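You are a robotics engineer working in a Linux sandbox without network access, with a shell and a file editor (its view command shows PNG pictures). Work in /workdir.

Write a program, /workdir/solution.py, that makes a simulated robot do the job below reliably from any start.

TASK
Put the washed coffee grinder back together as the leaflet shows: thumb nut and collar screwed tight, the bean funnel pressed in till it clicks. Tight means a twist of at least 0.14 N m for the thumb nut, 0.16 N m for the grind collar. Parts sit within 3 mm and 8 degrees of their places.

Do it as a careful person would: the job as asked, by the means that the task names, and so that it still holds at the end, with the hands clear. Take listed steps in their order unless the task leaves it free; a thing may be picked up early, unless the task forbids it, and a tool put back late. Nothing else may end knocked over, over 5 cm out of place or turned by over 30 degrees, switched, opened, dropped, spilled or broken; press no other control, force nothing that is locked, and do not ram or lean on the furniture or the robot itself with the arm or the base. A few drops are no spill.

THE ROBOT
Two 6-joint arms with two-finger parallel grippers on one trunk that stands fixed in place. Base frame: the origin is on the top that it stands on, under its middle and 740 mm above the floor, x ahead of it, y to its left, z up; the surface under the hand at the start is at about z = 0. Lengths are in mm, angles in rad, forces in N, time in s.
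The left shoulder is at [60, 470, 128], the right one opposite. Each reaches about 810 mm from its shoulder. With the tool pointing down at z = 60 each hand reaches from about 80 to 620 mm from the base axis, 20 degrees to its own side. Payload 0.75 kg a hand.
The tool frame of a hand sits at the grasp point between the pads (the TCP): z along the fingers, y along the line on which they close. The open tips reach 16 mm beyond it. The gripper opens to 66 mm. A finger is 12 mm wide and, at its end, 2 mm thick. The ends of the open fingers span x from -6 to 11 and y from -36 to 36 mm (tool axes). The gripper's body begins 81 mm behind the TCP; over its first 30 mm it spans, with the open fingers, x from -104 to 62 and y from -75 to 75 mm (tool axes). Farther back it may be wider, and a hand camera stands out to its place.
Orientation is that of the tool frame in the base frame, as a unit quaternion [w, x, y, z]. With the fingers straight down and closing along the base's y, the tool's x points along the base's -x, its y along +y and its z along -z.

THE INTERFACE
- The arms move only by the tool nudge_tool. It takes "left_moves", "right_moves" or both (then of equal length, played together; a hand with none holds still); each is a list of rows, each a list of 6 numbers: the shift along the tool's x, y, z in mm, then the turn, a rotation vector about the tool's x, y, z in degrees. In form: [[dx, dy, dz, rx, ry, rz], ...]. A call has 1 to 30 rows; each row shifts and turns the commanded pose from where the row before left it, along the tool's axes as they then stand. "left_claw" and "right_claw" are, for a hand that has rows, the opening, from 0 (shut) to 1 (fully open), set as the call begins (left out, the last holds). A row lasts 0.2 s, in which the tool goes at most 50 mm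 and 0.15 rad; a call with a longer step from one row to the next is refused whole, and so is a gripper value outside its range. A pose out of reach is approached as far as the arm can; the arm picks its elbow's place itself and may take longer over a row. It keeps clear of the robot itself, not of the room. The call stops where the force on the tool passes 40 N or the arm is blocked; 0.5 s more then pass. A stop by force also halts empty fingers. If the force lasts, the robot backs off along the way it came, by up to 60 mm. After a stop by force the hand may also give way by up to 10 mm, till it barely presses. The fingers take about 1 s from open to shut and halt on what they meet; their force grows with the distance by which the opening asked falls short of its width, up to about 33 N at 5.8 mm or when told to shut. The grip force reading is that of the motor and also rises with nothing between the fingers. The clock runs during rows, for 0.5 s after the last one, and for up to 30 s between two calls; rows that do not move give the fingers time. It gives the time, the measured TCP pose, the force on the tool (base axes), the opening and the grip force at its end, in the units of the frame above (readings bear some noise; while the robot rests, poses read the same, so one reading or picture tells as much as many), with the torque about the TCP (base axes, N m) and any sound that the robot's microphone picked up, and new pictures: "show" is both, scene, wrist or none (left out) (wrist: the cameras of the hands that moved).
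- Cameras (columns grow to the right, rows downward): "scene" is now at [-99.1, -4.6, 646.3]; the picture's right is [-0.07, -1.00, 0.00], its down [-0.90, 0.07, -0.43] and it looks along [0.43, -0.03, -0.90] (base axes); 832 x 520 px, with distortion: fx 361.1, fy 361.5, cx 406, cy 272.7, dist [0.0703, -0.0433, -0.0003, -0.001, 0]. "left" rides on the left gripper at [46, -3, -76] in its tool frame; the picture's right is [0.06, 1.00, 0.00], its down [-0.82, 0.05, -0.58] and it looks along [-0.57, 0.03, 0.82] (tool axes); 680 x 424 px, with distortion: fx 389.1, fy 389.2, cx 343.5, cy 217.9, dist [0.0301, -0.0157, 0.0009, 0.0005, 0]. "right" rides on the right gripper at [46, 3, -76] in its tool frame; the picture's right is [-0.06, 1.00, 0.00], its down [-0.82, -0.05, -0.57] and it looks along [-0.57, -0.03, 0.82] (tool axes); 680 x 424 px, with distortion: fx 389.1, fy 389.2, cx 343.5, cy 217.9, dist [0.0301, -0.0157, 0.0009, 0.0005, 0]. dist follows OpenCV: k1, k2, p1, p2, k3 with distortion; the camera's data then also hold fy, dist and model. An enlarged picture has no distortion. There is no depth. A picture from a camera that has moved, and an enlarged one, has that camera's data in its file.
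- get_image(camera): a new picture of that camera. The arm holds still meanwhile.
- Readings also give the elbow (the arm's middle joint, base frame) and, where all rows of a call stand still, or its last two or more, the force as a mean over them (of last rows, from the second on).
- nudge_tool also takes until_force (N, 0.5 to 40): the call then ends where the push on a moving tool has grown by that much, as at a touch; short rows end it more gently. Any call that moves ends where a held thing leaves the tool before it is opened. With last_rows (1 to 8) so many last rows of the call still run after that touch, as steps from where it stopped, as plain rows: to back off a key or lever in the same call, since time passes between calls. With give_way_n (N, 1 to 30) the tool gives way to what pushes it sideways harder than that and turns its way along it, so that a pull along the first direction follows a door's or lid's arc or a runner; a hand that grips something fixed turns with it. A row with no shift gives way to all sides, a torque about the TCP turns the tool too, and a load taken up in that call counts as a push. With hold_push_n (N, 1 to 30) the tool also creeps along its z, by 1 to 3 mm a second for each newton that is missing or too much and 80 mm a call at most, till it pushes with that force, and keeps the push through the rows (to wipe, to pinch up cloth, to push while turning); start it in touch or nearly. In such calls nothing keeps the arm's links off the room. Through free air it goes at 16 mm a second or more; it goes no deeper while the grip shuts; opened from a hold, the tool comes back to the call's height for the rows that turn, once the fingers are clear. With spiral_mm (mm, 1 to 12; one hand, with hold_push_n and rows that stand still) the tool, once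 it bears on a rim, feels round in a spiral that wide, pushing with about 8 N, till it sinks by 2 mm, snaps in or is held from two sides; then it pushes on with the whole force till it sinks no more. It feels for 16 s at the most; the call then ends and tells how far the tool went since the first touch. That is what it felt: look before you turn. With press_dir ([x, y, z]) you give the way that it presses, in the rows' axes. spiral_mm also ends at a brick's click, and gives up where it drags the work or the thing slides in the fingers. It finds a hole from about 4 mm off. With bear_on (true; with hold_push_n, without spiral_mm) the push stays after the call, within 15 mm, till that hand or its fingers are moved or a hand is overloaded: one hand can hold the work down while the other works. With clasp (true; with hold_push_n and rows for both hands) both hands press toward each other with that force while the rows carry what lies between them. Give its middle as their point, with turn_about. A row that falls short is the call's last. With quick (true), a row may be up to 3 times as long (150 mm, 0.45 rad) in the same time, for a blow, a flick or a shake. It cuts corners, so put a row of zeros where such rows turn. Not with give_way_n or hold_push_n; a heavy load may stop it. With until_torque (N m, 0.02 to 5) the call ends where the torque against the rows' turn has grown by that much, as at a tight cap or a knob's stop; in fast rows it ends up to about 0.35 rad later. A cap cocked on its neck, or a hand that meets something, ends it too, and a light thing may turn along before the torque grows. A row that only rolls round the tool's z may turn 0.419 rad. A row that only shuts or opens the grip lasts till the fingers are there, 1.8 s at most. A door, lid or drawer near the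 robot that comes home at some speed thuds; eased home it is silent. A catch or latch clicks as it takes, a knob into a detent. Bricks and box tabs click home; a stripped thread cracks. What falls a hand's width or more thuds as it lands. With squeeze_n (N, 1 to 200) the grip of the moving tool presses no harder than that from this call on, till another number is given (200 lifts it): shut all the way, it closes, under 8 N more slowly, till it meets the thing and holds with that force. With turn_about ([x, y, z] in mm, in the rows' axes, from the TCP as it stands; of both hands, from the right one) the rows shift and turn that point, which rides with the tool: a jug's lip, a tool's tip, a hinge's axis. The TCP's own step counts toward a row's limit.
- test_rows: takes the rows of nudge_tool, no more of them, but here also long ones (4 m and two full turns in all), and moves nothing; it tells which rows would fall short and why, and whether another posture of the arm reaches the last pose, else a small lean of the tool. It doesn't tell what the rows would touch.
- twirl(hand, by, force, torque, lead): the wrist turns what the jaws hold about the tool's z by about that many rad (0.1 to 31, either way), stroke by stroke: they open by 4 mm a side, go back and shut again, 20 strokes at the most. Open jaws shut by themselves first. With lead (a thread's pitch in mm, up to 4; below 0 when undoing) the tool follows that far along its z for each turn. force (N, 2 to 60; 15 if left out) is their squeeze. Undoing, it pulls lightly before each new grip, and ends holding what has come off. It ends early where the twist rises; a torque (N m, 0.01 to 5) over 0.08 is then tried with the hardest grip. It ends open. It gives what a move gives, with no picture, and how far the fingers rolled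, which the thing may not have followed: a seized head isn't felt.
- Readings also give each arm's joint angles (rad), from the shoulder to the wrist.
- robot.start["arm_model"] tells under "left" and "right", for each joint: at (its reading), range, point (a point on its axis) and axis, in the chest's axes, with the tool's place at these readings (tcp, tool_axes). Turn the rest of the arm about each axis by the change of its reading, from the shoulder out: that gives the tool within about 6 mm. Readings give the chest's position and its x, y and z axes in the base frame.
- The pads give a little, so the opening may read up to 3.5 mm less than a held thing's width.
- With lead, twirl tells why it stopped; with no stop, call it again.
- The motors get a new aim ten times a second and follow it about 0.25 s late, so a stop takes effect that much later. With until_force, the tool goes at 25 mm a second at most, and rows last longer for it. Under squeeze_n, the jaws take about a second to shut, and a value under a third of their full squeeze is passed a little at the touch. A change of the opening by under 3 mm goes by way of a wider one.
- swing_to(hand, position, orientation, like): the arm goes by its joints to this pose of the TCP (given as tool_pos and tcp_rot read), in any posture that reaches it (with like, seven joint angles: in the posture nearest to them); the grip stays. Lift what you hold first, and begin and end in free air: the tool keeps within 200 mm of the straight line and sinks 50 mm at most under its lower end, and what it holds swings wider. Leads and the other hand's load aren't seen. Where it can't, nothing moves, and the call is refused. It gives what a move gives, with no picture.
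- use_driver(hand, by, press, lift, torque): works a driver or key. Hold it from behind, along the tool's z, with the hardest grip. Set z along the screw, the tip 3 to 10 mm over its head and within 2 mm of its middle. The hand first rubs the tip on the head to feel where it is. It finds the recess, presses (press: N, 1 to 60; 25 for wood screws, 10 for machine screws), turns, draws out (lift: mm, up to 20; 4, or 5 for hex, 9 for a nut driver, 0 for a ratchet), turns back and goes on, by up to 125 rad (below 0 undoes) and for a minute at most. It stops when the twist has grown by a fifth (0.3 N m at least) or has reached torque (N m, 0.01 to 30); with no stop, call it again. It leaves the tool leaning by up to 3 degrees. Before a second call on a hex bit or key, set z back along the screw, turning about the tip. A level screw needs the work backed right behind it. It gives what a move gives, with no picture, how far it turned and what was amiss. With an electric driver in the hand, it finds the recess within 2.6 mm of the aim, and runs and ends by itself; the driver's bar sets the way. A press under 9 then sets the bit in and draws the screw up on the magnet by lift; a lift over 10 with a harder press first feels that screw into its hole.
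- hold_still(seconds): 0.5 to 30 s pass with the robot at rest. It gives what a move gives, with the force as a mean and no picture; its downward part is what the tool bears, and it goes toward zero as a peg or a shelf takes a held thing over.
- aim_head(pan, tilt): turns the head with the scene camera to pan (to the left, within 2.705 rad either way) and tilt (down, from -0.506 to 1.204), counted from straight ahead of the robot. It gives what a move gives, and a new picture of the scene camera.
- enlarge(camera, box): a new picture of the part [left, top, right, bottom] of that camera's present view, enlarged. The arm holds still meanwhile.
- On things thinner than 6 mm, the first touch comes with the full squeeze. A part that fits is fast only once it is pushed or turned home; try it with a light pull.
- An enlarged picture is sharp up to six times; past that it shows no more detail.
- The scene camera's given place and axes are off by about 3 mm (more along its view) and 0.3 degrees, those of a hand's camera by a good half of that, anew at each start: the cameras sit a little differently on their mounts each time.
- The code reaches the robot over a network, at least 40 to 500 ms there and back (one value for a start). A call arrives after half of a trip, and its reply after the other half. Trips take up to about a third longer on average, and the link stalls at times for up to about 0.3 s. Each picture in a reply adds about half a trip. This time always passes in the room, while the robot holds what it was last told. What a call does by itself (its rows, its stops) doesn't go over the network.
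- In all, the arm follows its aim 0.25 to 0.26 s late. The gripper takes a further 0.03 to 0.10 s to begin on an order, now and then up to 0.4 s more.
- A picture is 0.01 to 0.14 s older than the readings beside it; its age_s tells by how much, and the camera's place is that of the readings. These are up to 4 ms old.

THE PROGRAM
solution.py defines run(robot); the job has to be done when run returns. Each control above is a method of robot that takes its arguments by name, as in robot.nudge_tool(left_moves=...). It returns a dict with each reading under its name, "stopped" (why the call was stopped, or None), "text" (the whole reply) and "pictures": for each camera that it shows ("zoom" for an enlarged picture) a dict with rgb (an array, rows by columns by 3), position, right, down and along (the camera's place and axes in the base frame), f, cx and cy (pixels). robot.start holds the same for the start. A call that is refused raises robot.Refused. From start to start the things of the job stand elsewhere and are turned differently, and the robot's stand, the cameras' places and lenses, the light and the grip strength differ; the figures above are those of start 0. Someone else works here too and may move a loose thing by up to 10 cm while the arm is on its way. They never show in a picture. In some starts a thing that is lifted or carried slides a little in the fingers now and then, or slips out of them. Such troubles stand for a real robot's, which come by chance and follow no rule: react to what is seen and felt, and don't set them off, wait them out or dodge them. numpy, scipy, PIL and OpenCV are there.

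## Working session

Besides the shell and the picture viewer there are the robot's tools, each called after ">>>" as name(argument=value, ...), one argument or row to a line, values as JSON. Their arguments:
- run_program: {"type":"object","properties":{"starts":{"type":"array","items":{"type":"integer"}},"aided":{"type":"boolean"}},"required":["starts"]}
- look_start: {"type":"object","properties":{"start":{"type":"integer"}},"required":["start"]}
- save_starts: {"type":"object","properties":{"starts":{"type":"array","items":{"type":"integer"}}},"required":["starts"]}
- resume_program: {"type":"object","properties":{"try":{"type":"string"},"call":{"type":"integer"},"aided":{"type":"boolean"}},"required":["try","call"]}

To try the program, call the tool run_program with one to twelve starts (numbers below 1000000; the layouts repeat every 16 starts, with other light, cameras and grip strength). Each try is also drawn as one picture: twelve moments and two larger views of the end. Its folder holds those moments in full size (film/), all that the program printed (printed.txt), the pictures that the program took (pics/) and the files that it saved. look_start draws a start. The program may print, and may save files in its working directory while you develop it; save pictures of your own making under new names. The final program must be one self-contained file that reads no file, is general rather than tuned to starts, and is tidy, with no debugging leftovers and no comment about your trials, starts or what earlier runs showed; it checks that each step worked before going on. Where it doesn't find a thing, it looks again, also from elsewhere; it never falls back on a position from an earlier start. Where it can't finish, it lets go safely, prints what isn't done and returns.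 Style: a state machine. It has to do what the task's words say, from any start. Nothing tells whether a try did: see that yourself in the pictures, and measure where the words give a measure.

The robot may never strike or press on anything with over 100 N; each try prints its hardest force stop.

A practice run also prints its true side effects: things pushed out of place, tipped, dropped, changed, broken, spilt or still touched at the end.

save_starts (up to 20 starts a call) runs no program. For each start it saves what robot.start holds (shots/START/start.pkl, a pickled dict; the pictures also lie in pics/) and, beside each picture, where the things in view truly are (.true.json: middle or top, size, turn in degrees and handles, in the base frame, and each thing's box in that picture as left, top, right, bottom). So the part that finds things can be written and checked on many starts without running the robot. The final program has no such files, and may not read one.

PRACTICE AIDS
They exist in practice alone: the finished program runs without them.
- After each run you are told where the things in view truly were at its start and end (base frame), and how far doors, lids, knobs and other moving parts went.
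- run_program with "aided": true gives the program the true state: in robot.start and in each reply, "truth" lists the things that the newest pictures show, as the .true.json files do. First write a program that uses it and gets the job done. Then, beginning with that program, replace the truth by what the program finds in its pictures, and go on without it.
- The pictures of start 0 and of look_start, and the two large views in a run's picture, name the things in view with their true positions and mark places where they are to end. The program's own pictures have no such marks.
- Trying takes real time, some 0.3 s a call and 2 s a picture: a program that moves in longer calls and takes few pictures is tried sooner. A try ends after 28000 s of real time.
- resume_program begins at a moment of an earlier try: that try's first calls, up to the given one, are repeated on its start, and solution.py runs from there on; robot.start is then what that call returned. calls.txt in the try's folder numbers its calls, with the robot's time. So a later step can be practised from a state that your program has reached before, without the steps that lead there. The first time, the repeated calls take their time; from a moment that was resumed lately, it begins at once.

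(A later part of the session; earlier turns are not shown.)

```bash
cd /workdir && cat src/a_geom.py src/b_shapes.py src/f_arm.py
```

```text
"""Puts the washed coffee grinder back together with two arms.

Lengths are in mm and angles in rad.  Poses are 4x4 matrices.  Parts and the
grinder are located by fitting their edges to the pictures; the hands are then
steered by what their own cameras see.
"""
import functools
import itertools
import re

import cv2
import numpy as np
from scipy.spatial.transform import Rotation

# ---------------------------------------------------------------- poses

PI = np.pi
DEG = PI / 180
inv = np.linalg.inv
norm = np.linalg.norm


def pose(rot=None, pos=(0, 0, 0)):
    out = np.eye(4)
    if rot is not None:
        out[:3, :3] = rot
    out[:3, 3] = pos
    return out


def shift(x, y, z):
    return pose(None, (x, y, z))


def rot_x(a):
    c, s = np.cos(a), np.sin(a)
    return np.array([[1, 0, 0, 0], [0, c, -s, 0], [0, s, c, 0], [0, 0, 0, 1.0]])


def rot_y(a):
    c, s = np.cos(a), np.sin(a)
    return np.array([[c, 0, s, 0], [0, 1, 0, 0], [-s, 0, c, 0], [0, 0, 0, 1.0]])


def rot_z(a):
    c, s = np.cos(a), np.sin(a)
    return np.array([[c, -s, 0, 0], [s, c, 0, 0], [0, 0, 1, 0], [0, 0, 0, 1.0]])


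def from_twist(v):
    """Pose from a shift and a rotation vector."""
    return pose(cv2.Rodrigues(np.asarray(v[3:], float))[0], v[:3])


def to_twist(t):
    return np.r_[t[:3, 3], Rotation.from_matrix(t[:3, :3]).as_rotvec()]


def skew(v):
    return np.array([[0, -v[2], v[1]], [v[2], 0, -v[0]], [-v[1], v[0], 0.0]])


def adjoint(t):
    """Carries small twists from the frame t into its parent frame."""
    rot = t[:3, :3]
    return np.block([[rot, skew(t[:3, 3]) @ rot], [np.zeros((3, 3)), rot]])


def apply(t, points):
    return np.asarray(points, float) @ t[:3, :3].T + t[:3, 3]


def unit(v):
    return v / np.maximum(norm(v, axis=-1, keepdims=True), 1e-9)


def wrap(a, period=2 * PI):
    return (a + period / 2) % period - period / 2


def yaw_of(t):
    return np.arctan2(t[1, 0] - t[0, 1], t[0, 0] + t[1, 1])


def tilt_of(t):
    return np.arccos(np.clip(t[2, 2], -1, 1))


def spread(shifts, turns, about=None):
    """Covariance of a twist from its deviations (mm, degrees) in the frame `about`."""
    cov = np.diag(np.r_[np.broadcast_to(shifts, 3), np.broadcast_to(turns, 3) * DEG] ** 2)
    return cov if about is None else adjoint(about) @ cov @ adjoint(about).T


# ---------------------------------------------------------------- shapes
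# Every shape gives points on its edges as seen from an eye, with their
# tangents, and tells which points it hides from that eye.

GRAZE = 0.8


def along(a, b, step):
    a, b = np.asarray(a, float), np.asarray(b, float)
    n = max(1, int(round(norm(b - a) / step)))
    t = (np.arange(n)[:, None] + 0.5) / n
    return np.hstack([a + t * (b - a), np.tile(unit(b - a), (n, 1))])


def stack(blocks):
    return np.vstack(list(blocks) + [np.zeros((0, 6))])


class Lines:
    """Straight edges that hide nothing."""

    def __init__(self, *paths):
        self.pairs = [pair for path in paths for pair in zip(path, path[1:])]

    def edges(self, eye, step):
        return stack(along(a, b, step) for a, b in self.pairs)

    def hides(self, points, eye):
        return np.zeros(len(points), bool)


class Lathe:
    """Surface of revolution through (radius, height[, 0 if that corner shows no edge])."""

    def __init__(self, profile, solid=True, outline=True):
        self.rings = [p[:2] for p in profile if p[0] > 0 and (len(p) < 3 or p[2])]
        self.rings = list(dict.fromkeys(self.rings))
        self.bands = [(*a[:2], *b[:2]) for a, b in zip(profile, profile[1:])]
        self.solid, self.outline = solid, outline

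    def edges(self, eye, step):
        out = []
        for r, z in self.rings:
            n = max(12, int(2 * PI * r / step))
            a = (np.arange(n) + 0.5) * 2 * PI / n
            c, s = np.cos(a), np.sin(a)
            out.append(np.c_[r * c, r * s, 0 * c + z, -s, c, 0 * c])
        reach, toward = np.hypot(eye[0], eye[1]), np.arctan2(eye[1], eye[0])
        for r0, z0, r1, z1 in self.bands if self.outline else ():
            if abs(z1 - z0) < 1.5:
                continue
            at_eye = r0 + (r1 - r0) * (eye[2] - z0) / (z1 - z0)
            if abs(at_eye) < reach:
                for side in (-1, 1):
                    a = toward + side * np.arccos(at_eye / reach)
                    c, s = np.cos(a), np.sin(a)
                    out.append(along((r0 * c, r0 * s, z0), (r1 * c, r1 * s, z1), step))
        return stack(out)

    def hides(self, points, eye):
        hit = np.zeros(len(points), bool)
        if not self.solid:
            return hit
        (x, y, z), (dx, dy, dz) = points.T, unit(eye - points).T
        far = norm(eye - points, axis=1)
        with np.errstate(all="ignore"):
            for r0, z0, r1, z1 in self.bands:
                if z0 == z1:
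                    t = (z0 - z) / dz
                    r = np.hypot(x + t * dx, y + t * dy)
                    hit |= (t > GRAZE) & (t < far) & ((r - r0) * (r - r1) < 0)
                    continue
                k = (r1 - r0) / (z1 - z0)
                r = r0 + k * (z - z0)
                a = dx * dx + dy * dy - (k * dz) ** 2
                b = x * dx + y * dy - k * dz * r
                root = np.sqrt(b * b - a * (x * x + y * y - r * r))
                for t in ((root - b) / a, (-root - b) / a):
                    hit |= (t > GRAZE) & (t < far) & ((z + t * dz - z0) * (z + t * dz - z1) < 0)
        return hit


class Block:
    """Convex solid between two matching polygons, with rounded edges if `radius` is set."""

    def __init__(self, low, high, radius=0.0, drawn=True):
        low, high = np.asarray(low, float), np.asarray(high, float)
        n, middle = len(low), (low.mean(0) + high.mean(0)) / 2
        faces = [low, high] + [np.array([low[i], low[(i + 1) % n], high[(i + 1) % n], high[i]])
                               for i in range(n)]
        normals = []
        for face in faces:
            normal = unit(np.cross(face, np.roll(face, -1, 0)).sum(0))
            normals.append(normal * np.sign(normal @ (face.mean(0) - middle)))
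        self.normals = np.array(normals)
        self.offsets = np.array([v @ face.mean(0) for v, face in zip(normals, faces)])
        self.radius, self.sides = radius, []
        for i in range(n if drawn else 0):
            j = (i + 1) % n
            self.sides += [(low[i], low[j], 0, i + 2), (high[i], high[j], 1, i + 2),
                           (low[j], high[j], i + 2, j + 2)]

    def edges(self, eye, step):
        out = []
        facing = self.normals @ eye > self.offsets
        for a, b, i, j in self.sides:
            if not self.radius:
                if facing[i] or facing[j]:
                    out.append(along(a, b, step))
            elif facing[i] != facing[j]:
                mean = unit(self.normals[i] + self.normals[j])
                inward = mean * self.radius / (mean @ self.normals[i])
                axis = unit(b - a)
                ray = eye - a + inward
                ray = ray - axis * (ray @ axis)
                side = unit(np.cross(axis, ray))
                sine = min(1.0, self.radius / norm(ray))
                normal = side * np.sign(side @ mean) * np.sqrt(1 - sine ** 2) + unit(ray) * sine
                move = normal * self.radius - inward
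                trim = axis * min(self.radius, norm(b - a) / 3)
                out.append(along(a + move + trim, b + move - trim, step))
        return stack(out)

    def hides(self, points, eye):
        rays = eye - points
        slope = rays @ self.normals.T
        depth = self.offsets - 0.42 * self.radius - 0.1 - points @ self.normals.T
        t = depth / np.where(np.abs(slope) < 1e-9, 1e-9, slope)
        enter = np.where(slope < 0, t, 0).max(1).clip(0)
        leave = np.where(slope >= 0, t, 1).min(1).clip(None, 1)
        return leave > enter

    def distance(self, points):
        return (points @ self.normals.T - self.offsets).max(-1)


def box(xs, ys, zs, radius=0.0, drawn=True):
    corners = [(xs[0], ys[0]), (xs[1], ys[0]), (xs[1], ys[1]), (xs[0], ys[1])]
    return Block(*[[(x, y, z) for x, y in corners] for z in zs], radius, drawn)


def post(radius, low, high, top_radius=None):
    """A twelve-sided stand-in for a cylinder or cone."""
    a = np.arange(12) * PI / 6
    return Block(*[np.c_[1.02 * r * np.cos(a), 1.02 * r * np.sin(a), 0 * a + z]
                   for r, z in ((radius, low), (top_radius or radius, high))], drawn=False)


def square(half, z):
    return [(half, half, z), (-half, half, z), (-half, -half, z), (half, -half, z), (half, half, z)]


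class Group:
    """Shapes together, each alone or as (shape, pose)."""

    def __init__(self, *members):
        pairs = [m if isinstance(m, tuple) else (m, np.eye(4)) for m in members]
        self.members = [(shape, t, inv(t)) for shape, t in pairs]

    def edges(self, eye, step):
        out = []
        for shape, t, back in self.members:
            e = shape.edges(apply(back, eye), step)
            out.append(np.hstack([apply(t, e[:, :3]), e[:, 3:] @ t[:3, :3].T]))
        return stack(out)

    def hides(self, points, eye):
        hit = np.zeros(len(points), bool)
        for shape, _, back in self.members:
            hit |= shape.hides(apply(back, points), apply(back, eye))
        return hit

    def distance(self, points):
        return np.min([shape.distance(apply(back, points)) for shape, _, back in self.members], 0)


class Cover:
    """A shape that only hides things."""

    def __init__(self, shape):
        self.hides = shape.hides

    def edges(self, eye, step):
        return stack([])


# ---------------------------------------------------------------- the arms
# Joints: waist, shoulder, elbow, forearm roll, wrist pitch, wrist roll.

UPPER_ARM, UPPER_BEND = np.hypot(59.55, 300), np.arctan2(59.55, 300)
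FOREARM, HAND_LENGTH = 300.0, 199.7
LAST_LINK = pose([[0, 0, 1], [0, 1, 0], [-1, 0, 0]], (HAND_LENGTH, 0, 0))
JOINT_LOW = np.array([-2.9, -1.6, 0.52, -1.6, 0.25, -2.95])
JOINT_HIGH = np.array([2.9, 1.12, 2.95, 1.6, 2.12, 2.95])
STICTION = np.array([1.7, 10, 4, 1.4, 1.6, 1.5]) * 1e-3
OFFSET_SPREAD = np.array([30, 20, 20, 50, 50, 50]) * 1e-3
OFFSET_DRIFT = np.array([2, 3, 3, 4, 4, 4]) * 1e-3


class Arm:
    """Kinematics of one arm, its last readings and the joint angles it is told to hold."""

    def __init__(self, side, start):
        self.side, self.sign = side, -1.0 if side == "left" else 1.0
        chest = pose(np.transpose(start["chest axes"]), start["chest position"])
        self.shoulder = apply(chest, start["arm_model"][side]["point"][1])
        self.read(start)
        self.aim, self.slid, self.sag = self.joints, self.joints, np.zeros(6)

    def links(self, q):
        """The elbow's place and the tool's pose at these joint angles."""
        turn = rot_z(self.sign * q[0])
        lean = q[1] + UPPER_BEND
        elbow = self.shoulder + apply(turn, UPPER_ARM * np.array([np.sin(lean), 0, np.cos(lean)]))
        wrist = shift(*elbow) @ turn @ rot_y(q[1] + q[2] - PI / 2) @ shift(FOREARM, 0, 0)
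        return elbow, wrist @ rot_x(self.sign * q[3]) @ rot_y(q[4]) @ rot_x(self.sign * q[5]) @ LAST_LINK

    def forward(self, q):
        return self.links(q)[1]

    def inverse(self, tool):
        """Joint angles for a tool pose; the elbow stays straight where it is out of reach."""
        wrist = tool[:3, 3] - HAND_LENGTH * tool[:3, 2] - self.shoulder
        heading = np.arctan2(wrist[1], wrist[0])
        cosine = (wrist @ wrist - UPPER_ARM ** 2 - FOREARM ** 2) / (2 * UPPER_ARM * FOREARM)
        bend = np.arccos(np.clip(cosine, -1, 1))
        rise = (np.arctan2(wrist[2], np.hypot(wrist[0], wrist[1]))
                + np.arctan2(FOREARM * np.sin(bend), UPPER_ARM + FOREARM * np.cos(bend)))
        m = (rot_z(heading) @ rot_y(bend - rise))[:3, :3].T @ tool[:3, :3] @ LAST_LINK[:3, :3].T
        return np.array([self.sign * heading, PI / 2 - rise - UPPER_BEND, bend + UPPER_BEND,
                         self.sign * np.arctan2(m[1, 0], -m[2, 0]), np.arccos(np.clip(m[0, 0], -1, 1)),
                         self.sign * np.arctan2(m[0, 1], m[0, 2])])

    def jacobian(self, q):
        """Twists of the tool, in its own frame, for each joint."""
        back = inv(self.forward(q))
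        return np.transpose([to_twist(back @ self.forward(q + d)) for d in np.eye(6) * 1e-5]) / 1e-5

    def heading(self, point):
        return np.arctan2(point[1] - self.shoulder[1], point[0] - self.shoulder[0])

    def read(self, reply):
        """Takes a reply's readings; the tool's place makes the rounded joint angles finer."""
        q = np.delete(np.array(reply[self.side + "_joint angles"], float), 2)
        tool = pose(Rotation.from_quat(np.roll(reply[self.side + "_tcp_rot"], -1)).as_matrix(),
                    reply[self.side + "_tool_pos"])
        scale = np.repeat([0.08, 7e-4], 3)
        jac = self.jacobian(q) / scale[:, None]
        miss = to_twist(inv(self.forward(q)) @ tool) / scale
        self.joints = q + np.linalg.solve(jac.T @ jac + np.eye(6) / 6e-4 ** 2, jac.T @ miss)
        self.gap = reply[self.side + "_finger_gap"]

    def lead(self, path):
        """Commands that bring the joints along a path in spite of their sag and friction."""
        aims, aim = [], self.aim
        for q in path:
            step = q + self.sag - self.slid
            push = np.where(np.abs(step) > 7e-4, np.sign(step) * STICTION, aim - self.slid)
            self.slid = q + self.sag
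            aim = self.slid + push
            aims.append(aim)
        return aims

    def rows(self, aims, pace):
        """Rows of nudge_tool that take the command through these joint angles."""
        rows = []
        for aim in aims:
            reach = np.abs(aim - self.aim) @ [600, 600, 500, 200, 200, 0]
            step = to_twist(inv(self.forward(self.aim)) @ self.forward(aim))
            count = int(max(norm(step[:3]) / pace, norm(step[3:]) / 0.12, reach / 110)) + 1
            while True:
                poses = [self.forward(q) for q in np.linspace(self.aim, aim, count + 1)]
                steps = np.array([to_twist(inv(a) @ b) for a, b in zip(poses, poses[1:])])
                if norm(steps[:, :3], axis=1).max() < 48 and norm(steps[:, 3:], axis=1).max() < 0.14:
                    break
                count += 1
            rows += np.c_[steps[:, :3], steps[:, 3:] / DEG].tolist()
            self.aim = aim
        return rows


def in_range(q, spare=0.0):
    return bool((q > JOINT_LOW + spare).all() and (q < JOINT_HIGH - spare).all())


def downward(yaw, lean=0.0):
    """Tool pointing down, leaning toward `yaw`, with its camera on the side away from `yaw`."""
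    return rot_z(yaw) @ rot_y(-lean) @ np.diag([-1.0, 1, -1, 1])
```

```bash
cd /workdir && cat src/c_fit.py src/d_models.py src/e_belief.py
```

```text
# ---------------------------------------------------------------- fitting shapes to pictures

class View:
    """A picture, with the camera's pose in whatever frame the fit is made in."""

    def __init__(self, picture):
        self.rgb = np.asarray(picture["rgb"])
        self.height, self.width = self.rgb.shape[:2]
        self.tone = np.sqrt(self.rgb.astype(np.float32) + 4) * 16
        self.focal = np.array([picture["f"], picture.get("fy", picture["f"])], float)
        self.centre = np.array([picture["cx"], picture["cy"]], float)
        self.dist = np.asarray(picture.get("dist", np.zeros(5)), float)
        u, _, vt = np.linalg.svd(np.c_[picture["right"], picture["down"], picture["along"]])
        self.pose = pose(u @ vt, picture["position"])
        self.blockers = []
        self._slopes = {}

    def pixels(self, local):
        """Pixels of points in the camera's frame; those out of its field land far outside."""
        flat = local[..., :2] / np.maximum(local[..., 2:], 1e-3)
        x, y = flat[..., 0], flat[..., 1]
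        r2 = np.minimum(x * x + y * y, 2.2)
        k1, k2, p1, p2, k3 = self.dist
        scale = 1 + r2 * (k1 + r2 * (k2 + r2 * k3))
        bent = np.stack([x * scale + 2 * p1 * x * y + p2 * (r2 + 2 * x * x),
                         y * scale + 2 * p2 * x * y + p1 * (r2 + 2 * y * y)], -1)
        return bent * self.focal + self.centre

    def project(self, points):
        return self.pixels(apply(inv(self.pose), points))

    def rays(self, pixels):
        flat = cv2.undistortPoints(((pixels - self.centre) / self.focal).reshape(-1, 1, 2),
                                   np.eye(3), self.dist).reshape(-1, 2)
        return np.c_[flat, np.ones(len(flat))] @ self.pose[:3, :3].T

    def on_level(self, pixels, z):
        rays = self.rays(np.asarray(pixels, float))
        return self.pose[:3, 3] + rays * ((z - self.pose[2, 3]) / rays[:, 2])[:, None]

    def inside(self, pixels, margin=3):
        return ((pixels >= margin) & (pixels < (self.width - margin, self.height - margin))).all(-1)

    def sees(self, points):
        free = self.inside(self.project(points))
        for shape in self.blockers:
            free[free] = ~shape.hides(points[free], self.pose[:3, 3])
        return free

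    def slopes(self, blur):
        """Edge strength (0 to 1) across each of eight directions, for edges up to `blur` off."""
        if blur not in self._slopes:
            fine = cv2.GaussianBlur(self.tone, (0, 0), 1.1)
            sharp = fine - 0.8 * cv2.GaussianBlur(self.tone, (0, 0), 4)
            gx, gy = (cv2.Sobel(sharp, cv2.CV_32F, *d, scale=1 / 8) for d in ((1, 0), (0, 1)))
            xx, xy, yy = (cv2.GaussianBlur((a * b).mean(2), (0, 0), 0.7)
                          for a, b in ((gx, gx), (gx, gy), (gy, gy)))
            floor = max(0.5, 6 * float(np.median(xx + yy)))
            maps = []
            for a in np.arange(8) * PI / 8:
                c, s = np.cos(a), np.sin(a)
                across = c * c * xx + 2 * c * s * xy + s * s * yy
                strength = np.maximum(3 * across - 2 * (xx + yy), 0) / (xx + yy + floor)
                strength = strength.astype(np.float32)
                if blur > 1:
                    strength = cv2.dilate(strength, cv2.getStructuringElement(
                        cv2.MORPH_ELLIPSE, (2 * (blur // 2) + 1,) * 2))
                maps.append(cv2.GaussianBlur(strength, (0, 0), 0.4 * blur + 0.2))
            self._slopes[blur] = np.array(maps)
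        return self._slopes[blur]


def visible_edges(view, shape, at, gap=7.0, most=700):
    """Edge points of a shape at a pose that a view can see, about `gap` pixels apart."""
    local = inv(view.pose) @ at
    eye = inv(local)[:3, 3]
    rough = apply(local, shape.edges(eye, 12.0)[:, :3])
    rough = rough[view.inside(view.pixels(rough), -60)]
    if not len(rough):
        return stack([])
    edges = shape.edges(eye, max(0.6, gap * np.percentile(rough[:, 2], 30) / view.focal[0]))
    edges = edges[view.sees(apply(at, edges[:, :3]))]
    edges = edges[~shape.hides(edges[:, :3], eye)]
    edges = edges[np.abs((unit(eye - edges[:, :3]) * edges[:, 3:]).sum(1)) < 0.97]
    return edges[np.linspace(0, len(edges) - 1, min(most, len(edges))).astype(int)]


def drawn(view, edges, at):
    """Pixels and picture normals of edge points."""
    local = inv(view.pose) @ at
    pixels = view.pixels(apply(local, edges[:, :3]))
    tangent = unit(view.pixels(apply(local, edges[:, :3] + 0.1 * edges[:, 3:])) - pixels)
    return pixels, np.c_[-tangent[:, 1], tangent[:, 0]]


def direction_bins(normals):
    return np.round(np.arctan2(normals[..., 1], normals[..., 0]) * 8 / PI).astype(int) % 8


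def nearest_edges(view, pixels, normals, reach):
    """Offset along each normal to the most likely picture edge, and that edge's weight."""
    pace = max(0.5, reach / 12)
    steps = np.arange(-np.ceil(reach / pace) - 8, np.ceil(reach / pace) + 9) * pace
    tangents = np.c_[normals[:, 1], -normals[:, 0]]
    profile = 0
    for side in (-2.4, -1.2, 0, 1.2, 2.4):
        grid = ((pixels + side * tangents)[:, None] + steps[:, None] * normals[:, None])
        profile = profile + cv2.remap(view.tone, grid.astype(np.float32), None, cv2.INTER_LINEAR,
                                      borderMode=cv2.BORDER_REPLICATE) / 5
    smooth = cv2.GaussianBlur(profile, (9, 1), max(0.7, 0.6 / pace))
    slope = norm(smooth[:, 2:] - smooth[:, :-2], axis=2) / (2 * min(pace, 1.0))
    left, middle, right = slope[:, 6:-8], slope[:, 7:-7], slope[:, 8:-6]
    rise = np.maximum(middle - np.minimum(slope[:, 1:-13], slope[:, 13:-1]), 0)
    strength = np.where((middle >= left) & (middle > right), rise ** 2 / (rise ** 2 + 6.0), 0)
    steps = steps[8:-8]
    liking = strength * middle ** 0.25 * np.exp(-(steps / (0.8 * reach)) ** 2)
    pick = np.arange(len(pixels)), liking.argmax(1)
    bend = np.minimum(left[pick] - 2 * middle[pick] + right[pick], -1e-6)
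    fraction = np.clip(0.5 * (left[pick] - right[pick]) / bend, -0.5, 0.5)
    return steps[pick[1]] + fraction * pace, strength[pick]


def pixel_jacobian(view, edges, at, normals):
    """How far each edge point moves along its normal with a twist in the shape's frame."""
    local = inv(view.pose) @ at
    p = apply(local, edges[:, :3])
    pull = np.c_[normals, -(normals * p[:, :2]).sum(1) / p[:, 2]] * (view.focal[0] / p[:, 2:])
    pull = pull @ local[:3, :3]
    return np.hstack([pull, np.cross(edges[:, :3], pull)])


class Fit:
    """A fitted pose, its covariance, and the share of the shape's edges found there."""

    def __init__(self, guess, at, cov, support, count, surprise):
        self.guess, self.pose, self.cov, self.support = guess, at, cov, support
        self.count, self.surprise = count, surprise

    def merit(self):
        return self.support * min(1.0, self.count / 40) - 0.002 * self.surprise

    def holds(self, least):
        return self.support >= least and self.count >= 25 and self.surprise < 45


def refine(view, shape, guess, cov, start=None, reaches=(8, 5, 3, 2, 1.5)):
    """Pulls a shape onto the edges in a view, starting near `guess` with covariance `cov`."""
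    at, prior = guess if start is None else start, inv(cov)
    for stage, reach in enumerate(reaches):
        if stage == 0 or reach == 3:
            edges = visible_edges(view, shape, at)
        if not len(edges):
            return Fit(guess, guess, cov, 0.0, 0, 0.0)
        pixels, normals = drawn(view, edges, at)
        offset, strength = nearest_edges(view, pixels, normals, reach)
        jac = pixel_jacobian(view, edges, at, normals)
        away, step = to_twist(inv(guess) @ at), np.zeros(6)
        for scale in reach * np.array([1.0, 0.6, 0.4, 0.3, 0.3]):
            weight = strength / (1 + ((offset - jac @ step) / scale) ** 2) ** 2
            weight = weight / (2.0 + 0.5 * reach ** 2)
            info = prior + jac.T @ (jac * weight[:, None])
            step = np.linalg.solve(info, jac.T @ (weight * offset) - prior @ away)
        at = at @ from_twist(step)
    support = np.mean(strength * np.exp(-((offset - jac @ step) / 1.3) ** 2))
    away = to_twist(inv(guess) @ at)
    return Fit(guess, at, inv(info), support, len(edges), float(away @ prior @ away))


def edge_scores(view, edges, at, moves, blur):
    """How well the picture bears out some edge points when they are moved by so many pixels."""
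    pixels, normals = drawn(view, edges, at)
    spots = np.round(pixels).astype(np.int32) + np.round(moves[..., None, :]).astype(np.int32)
    x, y = spots[..., 0].clip(0, view.width - 1), spots[..., 1].clip(0, view.height - 1)
    found = view.slopes(blur)[direction_bins(normals), y, x]
    return np.where((x == spots[..., 0]) & (y == spots[..., 1]), found, 0.15).mean(-1)


def peaks(score, count):
    tops = np.argwhere(score >= cv2.dilate(score.astype(np.float32), np.ones((3, 3))) - 1e-6)
    return [tuple(top) for top in sorted(tops, key=lambda top: -score[tuple(top)])[:count]]


def proposals(view, shape, guess, cov):
    """Likely poses of a shape among all that `cov` allows around a guess: (score, pose)."""
    edges = visible_edges(view, shape, guess, most=200)
    if len(edges) < 8:
        return []
    root = np.linalg.cholesky(cov)
    flow = np.array([pixel_jacobian(view, edges, guess, np.tile(axis, (len(edges), 1))) @ root
                     for axis in np.eye(2)])
    slide = flow.mean(1)
    scatter = slide @ slide.T + np.eye(2)
    reach = np.minimum(3 * np.sqrt(np.diag(scatter)), 260)
    pace = int(np.clip(reach.max() / 40, 1, 3)) * 2
    grid = np.stack(np.meshgrid(*[np.arange(-(r // pace), r // pace + 1) * pace for r in reach]), -1)
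    unlikely = ((grid @ inv(scatter)) * grid).sum(-1)
    # The two strongest ways in which the outline changes without sliding are tried step by step.
    still = np.linalg.svd(slide)[2][2:]
    _, sizes, modes = np.linalg.svd(flow.reshape(-1, 6) @ still.T / np.sqrt(len(edges)), False)
    steps = [np.linspace(-2.5, 2.5, 2 * n + 1) if n else [0.0]
             for n in np.minimum(2.5 * sizes[:2] / (pace + 2), (5, 2)).astype(int)]
    found = []
    for amounts in itertools.product(*steps):
        change = amounts @ modes[:2] @ still
        score = edge_scores(view, edges, guess @ from_twist(root @ change), grid, pace + 1)
        score = score - 0.004 * (unlikely + change @ change)
        found += [(score[top], guess @ from_twist(root @ (change + slide.T @ inv(scatter) @ grid[top])))
                  for top in peaks(score, 3)]
    return found


def search(view, shape, guess, cov, turns=(0,)):
    """Like refine, but first looks over all the poses that `cov` allows, at each of some turns."""
    starts = sorted(((score, guess @ rot_z(turn), start) for turn in turns
                     for score, start in proposals(view, shape, guess @ rot_z(turn), cov)),
                    key=lambda s: -s[0])[:4]
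    fits = [refine(view, shape, at, cov, start) for score, at, start in starts if score > 0.7 * starts[0][0]]
    fits.append(refine(view, shape, guess, cov))
    best = max(fits, key=Fit.merit)
    return max(best, refine(view, shape, best.guess, cov, best.pose, (20, 14, 8, 5, 3, 2, 1.5)), key=Fit.merit)


def likeliest_turn(view, shape, at, period):
    """The turn about its axis at which the edges that tell a round shape's turn are seen best."""
    def score(turn):
        edges = visible_edges(view, shape, at @ rot_z(turn), gap=3, most=2000)
        circling = np.cross(unit(edges[:, :3] * (1, 1, 0)), edges[:, 3:])[:, 2]
        edges = edges[np.abs(circling) < 0.999]
        if not len(edges):
            return 0.0
        offset, strength = nearest_edges(view, *drawn(view, edges, at @ rot_z(turn)), 2)
        return np.sum(strength * np.exp(-(offset / 1.5) ** 2) - 0.4)

    turns = np.arange(0, period, 3 * DEG)
    scores = np.array([score(turn) for turn in turns])
    best = turns[scores.argmax()]
    return wrap(best, period), scores.max() - scores[np.abs(wrap(turns - best, period)) > 12 * DEG].max()


# ---------------------------------------------------------------- the grinder and its parts
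# The grinder's frame lies on the table under its middle, x toward its back.  A part's
# frame lies in the middle of its underside.

SHAFT_X, CUP_X, FRONT_X = 35.1, -63.2, -15.0
COLUMN_TOP, HOLDER_TOP, NOTCH_FLOOR, STUD_TOP = 155.0, 177.0, 168.0, 198.0


def around(shape, count):
    return [(shape, rot_z(2 * PI * k / count)) for k in range(count)]


def holder_rim(radius, z):
    """One half of the sixteen-sided rim of the burr holder, from notch to notch."""
    corner, last = radius / np.cos(PI / 16), 3 * PI / 8
    end = np.array([5.7, (radius - 5.7 * np.cos(last)) / np.sin(last), z])
    corners = [(corner * np.cos(a), corner * np.sin(a), z) for a in (np.arange(6) - 2.5) * PI / 8]
    return [end * (1, -1, 1), *corners, end]


def make_holder():
    outer = holder_rim(24.55, HOLDER_TOP)
    notches = [[p, (p[0], p[1], NOTCH_FLOOR)] for p in (outer[0], outer[-1])]
    rim = Lines(outer, holder_rim(23.25, HOLDER_TOP), holder_rim(22.45, 175.95), *notches)
    wall = box((22.5, 24.5), (-4.7, 4.7), (NOTCH_FLOOR, 176.2), drawn=False)
    well = Lathe([(22.5, COLUMN_TOP), (22.5, NOTCH_FLOOR), (24.5, NOTCH_FLOOR), (24.5, COLUMN_TOP)])
    shaft = Lines(*[[(x, y, COLUMN_TOP), (x, y, 183)] for x, y, _ in square(3.93, 0)[:4]])
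    return Group(*around(rim, 2), *[w for k, w in enumerate(around(wall, 16)) if k % 8 != 4],
                 Cover(well), shaft, box((-4, 4), (-4, 4), (COLUMN_TOP, 185), drawn=False),
                 Lathe([(2.95, 186, 0), (2.95, 196.3, 0), (1.95, STUD_TOP), (0, STUD_TOP)]))


def make_body():
    rails = [box((-23.4, FRONT_X), (-22.5, 22.5), (95.7, 99.3))]
    for side in (-1, 1):
        rails += [box((-23.4, -20.8), (13.55 * side, 22.5 * side), (99.3, 129.6)),
                  box((-20.8, FRONT_X), (19.1 * side, 22.5 * side), (99.3, 129.6))]
    outlet = [(-15.3, y, 128.7 + 9.15 * z / 8.15) for y, z, _ in square(8.15, 0)]
    label = [(47.5 + 36 * x, -60.4, 59.7 + 19.8 * z) for x, z, _ in square(1, 0)]
    cup_ring = Lathe([(31.95, 14, 0), (31.95, 25.3), (36.2, 25.3), (36.2, 14, 0)], outline=False)
    return Group(box((-115, 115), (-70, 70), (1, 14), 3),
                 box((FRONT_X, 110.15), (-60.1, 60.1), (15, COLUMN_TOP), 8.67),
                 (cup_ring, shift(CUP_X, 0, 0)), (make_holder(), shift(SHAFT_X, 0, 0)),
                 Lines(outlet, label), *rails)


def make_wheel():
    spoke = Lines(*[[(10, y, 9), (18.5, y, 9)] for y in (-0.9, 0.9)])
    return Group(Lathe([(21.05, 0), (21.05, 9), (19.4, 9), (19.4, 0, 0)]),
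                 Lathe([(9, 0, 0), (9, 9), (0, 9)], outline=False), Lines(square(4.27, 9)),
                 *around(spoke, 8))


def make_chute():
    def slab(outline):
        return Block(*[[(x, y, z) for y, z in outline] for x in (-11.9, 11.9)], 1.7)

    return Group(box((-18, 18), (23.5, 27), (0, 44)),
                 slab([(23.5, 15.8), (23.5, 40.4), (-13, 35), (-27, 25.9), (-27, 13), (-7.4, 13)]),
                 slab([(-27, 0), (-7.4, 0), (-7.4, 15), (-27, 15)]))


def make_fingers(gap):
    """The edges of the fingers that the hand's camera sees."""
    paths = []
    for side in (-1, 1):
        low, high, outer, low_root, high_root, outer_root = [
            (x, side * (gap / 2 + y), z) for x, y, z in (
                (-1.3, -0.1, 15.5), (8.6, -0.1, 15.5), (8.6, 1.5, 15.5),
                (-15.3, 3.6, -25), (16.2, 4.3, -25), (16.7, 19.2, -25))]
        paths += [[low_root, low, high, outer, outer_root], [high, high_root]]
    return Lines(*paths)


def finger_cover(gap):
    """What the fingers hide, with a rim to spare."""
    def finger(side):
        y = gap / 2
        return Block([(x, side * (y + d), 16.5) for x, d in ((-2, -0.8), (9.6, -0.8), (9.6, 2), (-2, 2))],
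                     [(x, side * (y + d), -62) for x, d in ((-30, 6), (25, 6), (25, 38), (-30, 38))],
                     drawn=False)

    return Group(finger(-1), finger(1))


class Thing:
    """Something on the table: the shape that cameras see, and a hull to keep clear of."""

    def __init__(self, name, shape, hull, radius, height):
        self.name, self.shape, self.hull = name, shape, hull
        self.radius, self.height = radius, height


BODY = Thing("grinder body", make_body(), Group(
    box((-115, 115), (-70, 70), (0, 14)), box((FRONT_X, 110), (-60, 60), (0, COLUMN_TOP)),
    box((-23.4, FRONT_X), (-22.5, 22.5), (95, 130)), (post(36.2, 0, 25.3), shift(CUP_X, 0, 0)),
    (Group(post(24.6, 0, HOLDER_TOP), post(4, 0, STUD_TOP)), shift(SHAFT_X, 0, 0))), 135, STUD_TOP)
SHEET = [(-85, -207, 0), (-85, 207, 0), (56, 207, 266), (56, -207, 266)]
LEAFLET = Thing("leaflet", Block(SHEET, np.add(SHEET, (1, 0, -0.5))), Block(
    *[[(-96, y, 0), (43, y, 266), (96, y, 0)] for y in (-210, 210)]), 232, 266)


FULL_GAP = 66.0
TURNS = np.arange(24) * PI / 12
LEANS = np.array([-40, -30, -20, -10, 0, 8, 16, 24, 32, 40, 48, 54]) * DEG
SKEWS = [(a * DEG, b * DEG) for a in (0, -10, 10, -18, 18) for b in (0, -10, 10)]


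class Hold:
    """Where the fingers take a part.

    width: of the part between them.  tips: the fingertips' height on it.  spot: their middle,
    ahead of and beside its axis.  turns, leans, skews: how the hand may stand to it.
    seats: whether the part can be put in while held so.
    """

    def __init__(self, width, tips, spot=(0, 0), turns=TURNS, leans=LEANS, skews=SKEWS[:1], seats=True):
        self.width, self.tips, self.spot, self.seats = width, tips, spot, seats
        self.turns, self.leans, self.skews = turns, leans, skews


def wall_holds(width, tips, radius):
    return [Hold(width, tips, (0, side * radius)) for side in (1, -1)]


class Thread:
    """pitch: mm a turn.  tight: the twist asked for, in N m.  squeeze, tips: the hold for turning."""

    def __init__(self, pitch, tight, squeeze, tips):
        self.pitch, self.tight, self.squeeze, self.tips = pitch, tight, squeeze, tips


class Part(Thing):
    """A part's looks and place, and how it is held and put there.

    approach, entry, release: heights of its underside where it is brought, where it meets its
    guide and where it is let go.  standoff: how far in front of its place it is brought.
    period: the turn after which a keyed part fits again.  spare: room for each open finger.
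    tint: its shade, redness and yellowness against the table.
    """

    def __init__(self, name, shape, radius, height, seat, entry, release, holds, tint, approach=None,
                 standoff=0.0, period=None, thread=None, spare=9.0, squeeze=200, hull=None):
        super().__init__(name, shape, hull or post(radius, 0, height), radius, height)
        self.seat = shift(SHAFT_X, 0, seat) if np.isscalar(seat) else seat
        self.entry, self.release, self.approach = entry, release, approach or entry + 20
        self.holds, self.period, self.spare, self.tint = holds, period, spare, tint
        self.thread, self.squeeze, self.standoff = thread, squeeze, standoff

    def seat_at(self, height, turn=0.0):
        return shift(0, 0, height - self.seat[2, 3]) @ self.seat @ rot_z(turn)


CUP = Part("dosing cup", Lathe([(29, 0), (29, 62), (27.9, 62), (27.9, 3), (0, 3)]), 29, 62,
           shift(CUP_X, 0, 16), entry=25.3, release=16, approach=40, holds=[Hold(58, 40)],
           tint=(-0.65, 0, 0))
CHUTE = Part("grounds chute", make_chute(), 32, 44, shift(-43, 0, 99.3) @ rot_z(-PI / 2),
             entry=129.6, release=99.3, approach=165, standoff=-9, period=2 * PI, tint=(-1.45, 0, 0),
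             holds=[Hold(23.8, 18, turns=[PI / 2], leans=LEANS[3:], skews=SKEWS),
                    Hold(23.8, 18, turns=[-PI / 2], leans=LEANS[:6], skews=SKEWS),
                    Hold(36, 24, (25.2, 0), [PI / 2], LEANS[:3], SKEWS, seats=False),
                    Hold(36, 24, (-25.2, 0), [-PI / 2], LEANS[6:], SKEWS, seats=False),
                    Hold(54, 8, turns=[0, PI], seats=False)],
             hull=Group(box((-18, 18), (23.5, 27), (0, 44)), box((-12, 12), (-27, 24), (0, 40))))
WHEEL = Part("sweeper wheel", make_wheel(), 21, 9, 155, entry=STUD_TOP, release=177,
             holds=[Hold(42.1, 2)], period=PI / 2, tint=(-0.3, 0, 0))
CONE = Part("cone burr", Group(Lathe([(14.4, 0), (14.1, 8.9, 0), (10, 22), (0, 22)]),
                               Lines(square(4.33, 22))),
            14.4, 22, 164, entry=STUD_TOP, release=173, holds=[Hold(28.6, 3.5)], period=PI / 2,
            tint=(-0.45, 0, 0))
NUT = Part("thumb nut", Lathe([(12.6, 0), (12.9, 12, 0), (12.5, 14), (3.25, 14), (3.25, 0, 0)]),
           12.8, 14, 186, entry=STUD_TOP, release=192, holds=[Hold(25, 2.5)],
           thread=Thread(1.0, 0.14, 30, 2.5), tint=(-0.85, 0.25, 0.95))
RING = Part("ring burr", Group(Lathe([(21.9, 0), (21.9, 23), (16.5, 23), (16.4, 0)]),
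                               *around(box((21, 24.85), (-4.45, 4.45), (0.5, 7.9)), 2)),
            24.9, 23, shift(SHAFT_X, 0, NOTCH_FLOOR) @ rot_z(PI / 2), entry=HOLDER_TOP, release=169,
            approach=215, holds=[Hold(43.8, 11)], period=PI, tint=(-0.8, 0.6, 0))
COLLAR = Part("grind collar", Lathe([(29.4, 0), (29.4, 54), (26.7, 54), (26.7, 34.6, 0), (17.9, 34.6),
                                     (17.9, 24.5), (25, 24.5, 0), (25, 0, 0)]),
              29.4, 54, 161, entry=HOLDER_TOP, release=170, approach=215, holds=[Hold(58.8, 24)],
              thread=Thread(3.0, 0.16, 20, 32), tint=(-1.7, 0, 0))
SEAL = Part("silicone seal", Lathe([(25.1, 0), (25.1, 9), (17.9, 9), (17.9, 0), (25.1, 0)]), 25.1, 9,
            195.8, entry=215, release=213, holds=wall_holds(7.2, 3.5, 21.5), squeeze=8, spare=7,
            tint=(-0.7, 0.6, 0.9))
FUNNEL = Part("bean funnel",
              Group(Lathe([(25, 0), (25, 16, 0), (34, 16), (34, 28), (55.2, 52), (55.2, 80)], False),
                    Lathe([(52.6, 80), (52.6, 52, 0), (31, 28, 0), (31, 20), (21, 20), (21, 0)],
                          False, False)),
              55.2, 80, 205, entry=215, release=205, holds=wall_holds(2.6, 60, 53.9), tint=(-0.7, 0, 0),
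              hull=Group(post(25, 0, 16), post(34, 16, 28), post(34, 28, 52, 55.2),
                         *around(box((48, 55.2), (-23, 23), (52, 80)), 8)))
GUARD = Part("finger guard", Group(Lathe([(29.8, 0), (29.8, 5), (25.4, 5), (25.4, 0)]),
                                   Lathe([(16, 0), (16, 5), (7, 5, 0), (7, 53.5), (0, 55)])),
             29.8, 55, 225, entry=236, release=225, approach=298, holds=[Hold(14, 41)], tint=(-1.6, 0, 0),
             hull=Group(post(29.8, 0, 5), post(7, 0, 55)))
LID = Part("funnel lid", Lathe([(49, 0), (52, 7.5, 0), (57, 7.5), (56.85, 11.4), (10.7, 11.4, 0),
                                (10.7, 30.5), (0, 31)]),
           57, 31, 277, entry=285, release=277, holds=[Hold(21, 15)], tint=(-1.7, 0, 0),
           hull=Group(post(57, 0, 11.6), post(10.7, 0, 31)))
PARTS = [CUP, CHUTE, WHEEL, CONE, NUT, RING, COLLAR, SEAL, FUNNEL, GUARD, LID]


# ---------------------------------------------------------------- what is known, and how well

def nudged(value, step):
    return value @ from_twist(step) if value.ndim == 2 else value + step


class Belief:
    """Named estimates (poses, or offsets of six joints) with one common covariance."""

    def __init__(self):
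        self.values, self.slots, self.cov = {}, {}, np.zeros((0, 0))
        self.used = set()

    def __getitem__(self, name):
        self.used.add(name)
        return self.values[name]

    def put(self, name, value, cov):
        if name not in self.slots:
            self.slots[name] = slice(len(self.cov), len(self.cov) + 6)
            self.cov = np.pad(self.cov, (0, 6))
        slot = self.slots[name]
        self.cov[slot] = self.cov[:, slot] = 0
        self.values[name], self.cov[slot, slot] = value, cov

    def loosen(self, name, cov):
        self.cov[self.slots[name], self.slots[name]] += cov

    def slope(self, measure):
        """The pose that `measure` gives, and how it changes with every estimate."""
        self.used = set()
        at = measure()
        back, slope = inv(at), np.zeros((6, len(self.cov)))
        for name in list(self.used):
            kept = self.values[name]
            for k, step in enumerate(np.eye(6) * 1e-4):
                self.values[name] = nudged(kept, step)
                change = (back @ measure()) / 1e-4
                slope[:, self.slots[name].start + k] = change[[0, 1, 2, 2, 0, 1], [3, 3, 3, 1, 2, 0]]
            self.values[name] = kept
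        return at, slope

    def scatter(self, measure):
        slope = self.slope(measure)[1]
        return slope @ self.cov @ slope.T

    def derive(self, name, measure, cov):
        """Replaces an estimate by a pose made from others, whose errors it shares."""
        at, slope = self.slope(measure)
        cross, slot = slope @ self.cov, self.slots[name]
        self.cov[slot], self.cov[:, slot] = cross, cross.T
        self.values[name], self.cov[slot, slot] = at, cross @ slope.T + cov

    def learn(self, measure, found, before, after):
        """Takes in that `measure` was found at a pose, which narrowed `before` to `after`."""
        kept, step = dict(self.values), np.zeros(len(self.cov))
        noise = before - self.scatter(measure)
        for _ in range(3):
            at, slope = self.slope(measure)
            total = slope @ self.cov @ slope.T + noise
            gain = self.cov @ slope.T @ inv(total)
            step = gain @ (to_twist(inv(at) @ found) + slope @ step)
            self.values = {name: nudged(kept[name], step[slot]) for name, slot in self.slots.items()}
        left = inv(inv(total) + inv(after) - inv(before))
        self.cov -= gain @ (total - left) @ gain.T
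        self.cov = (self.cov + self.cov.T) / 2
```

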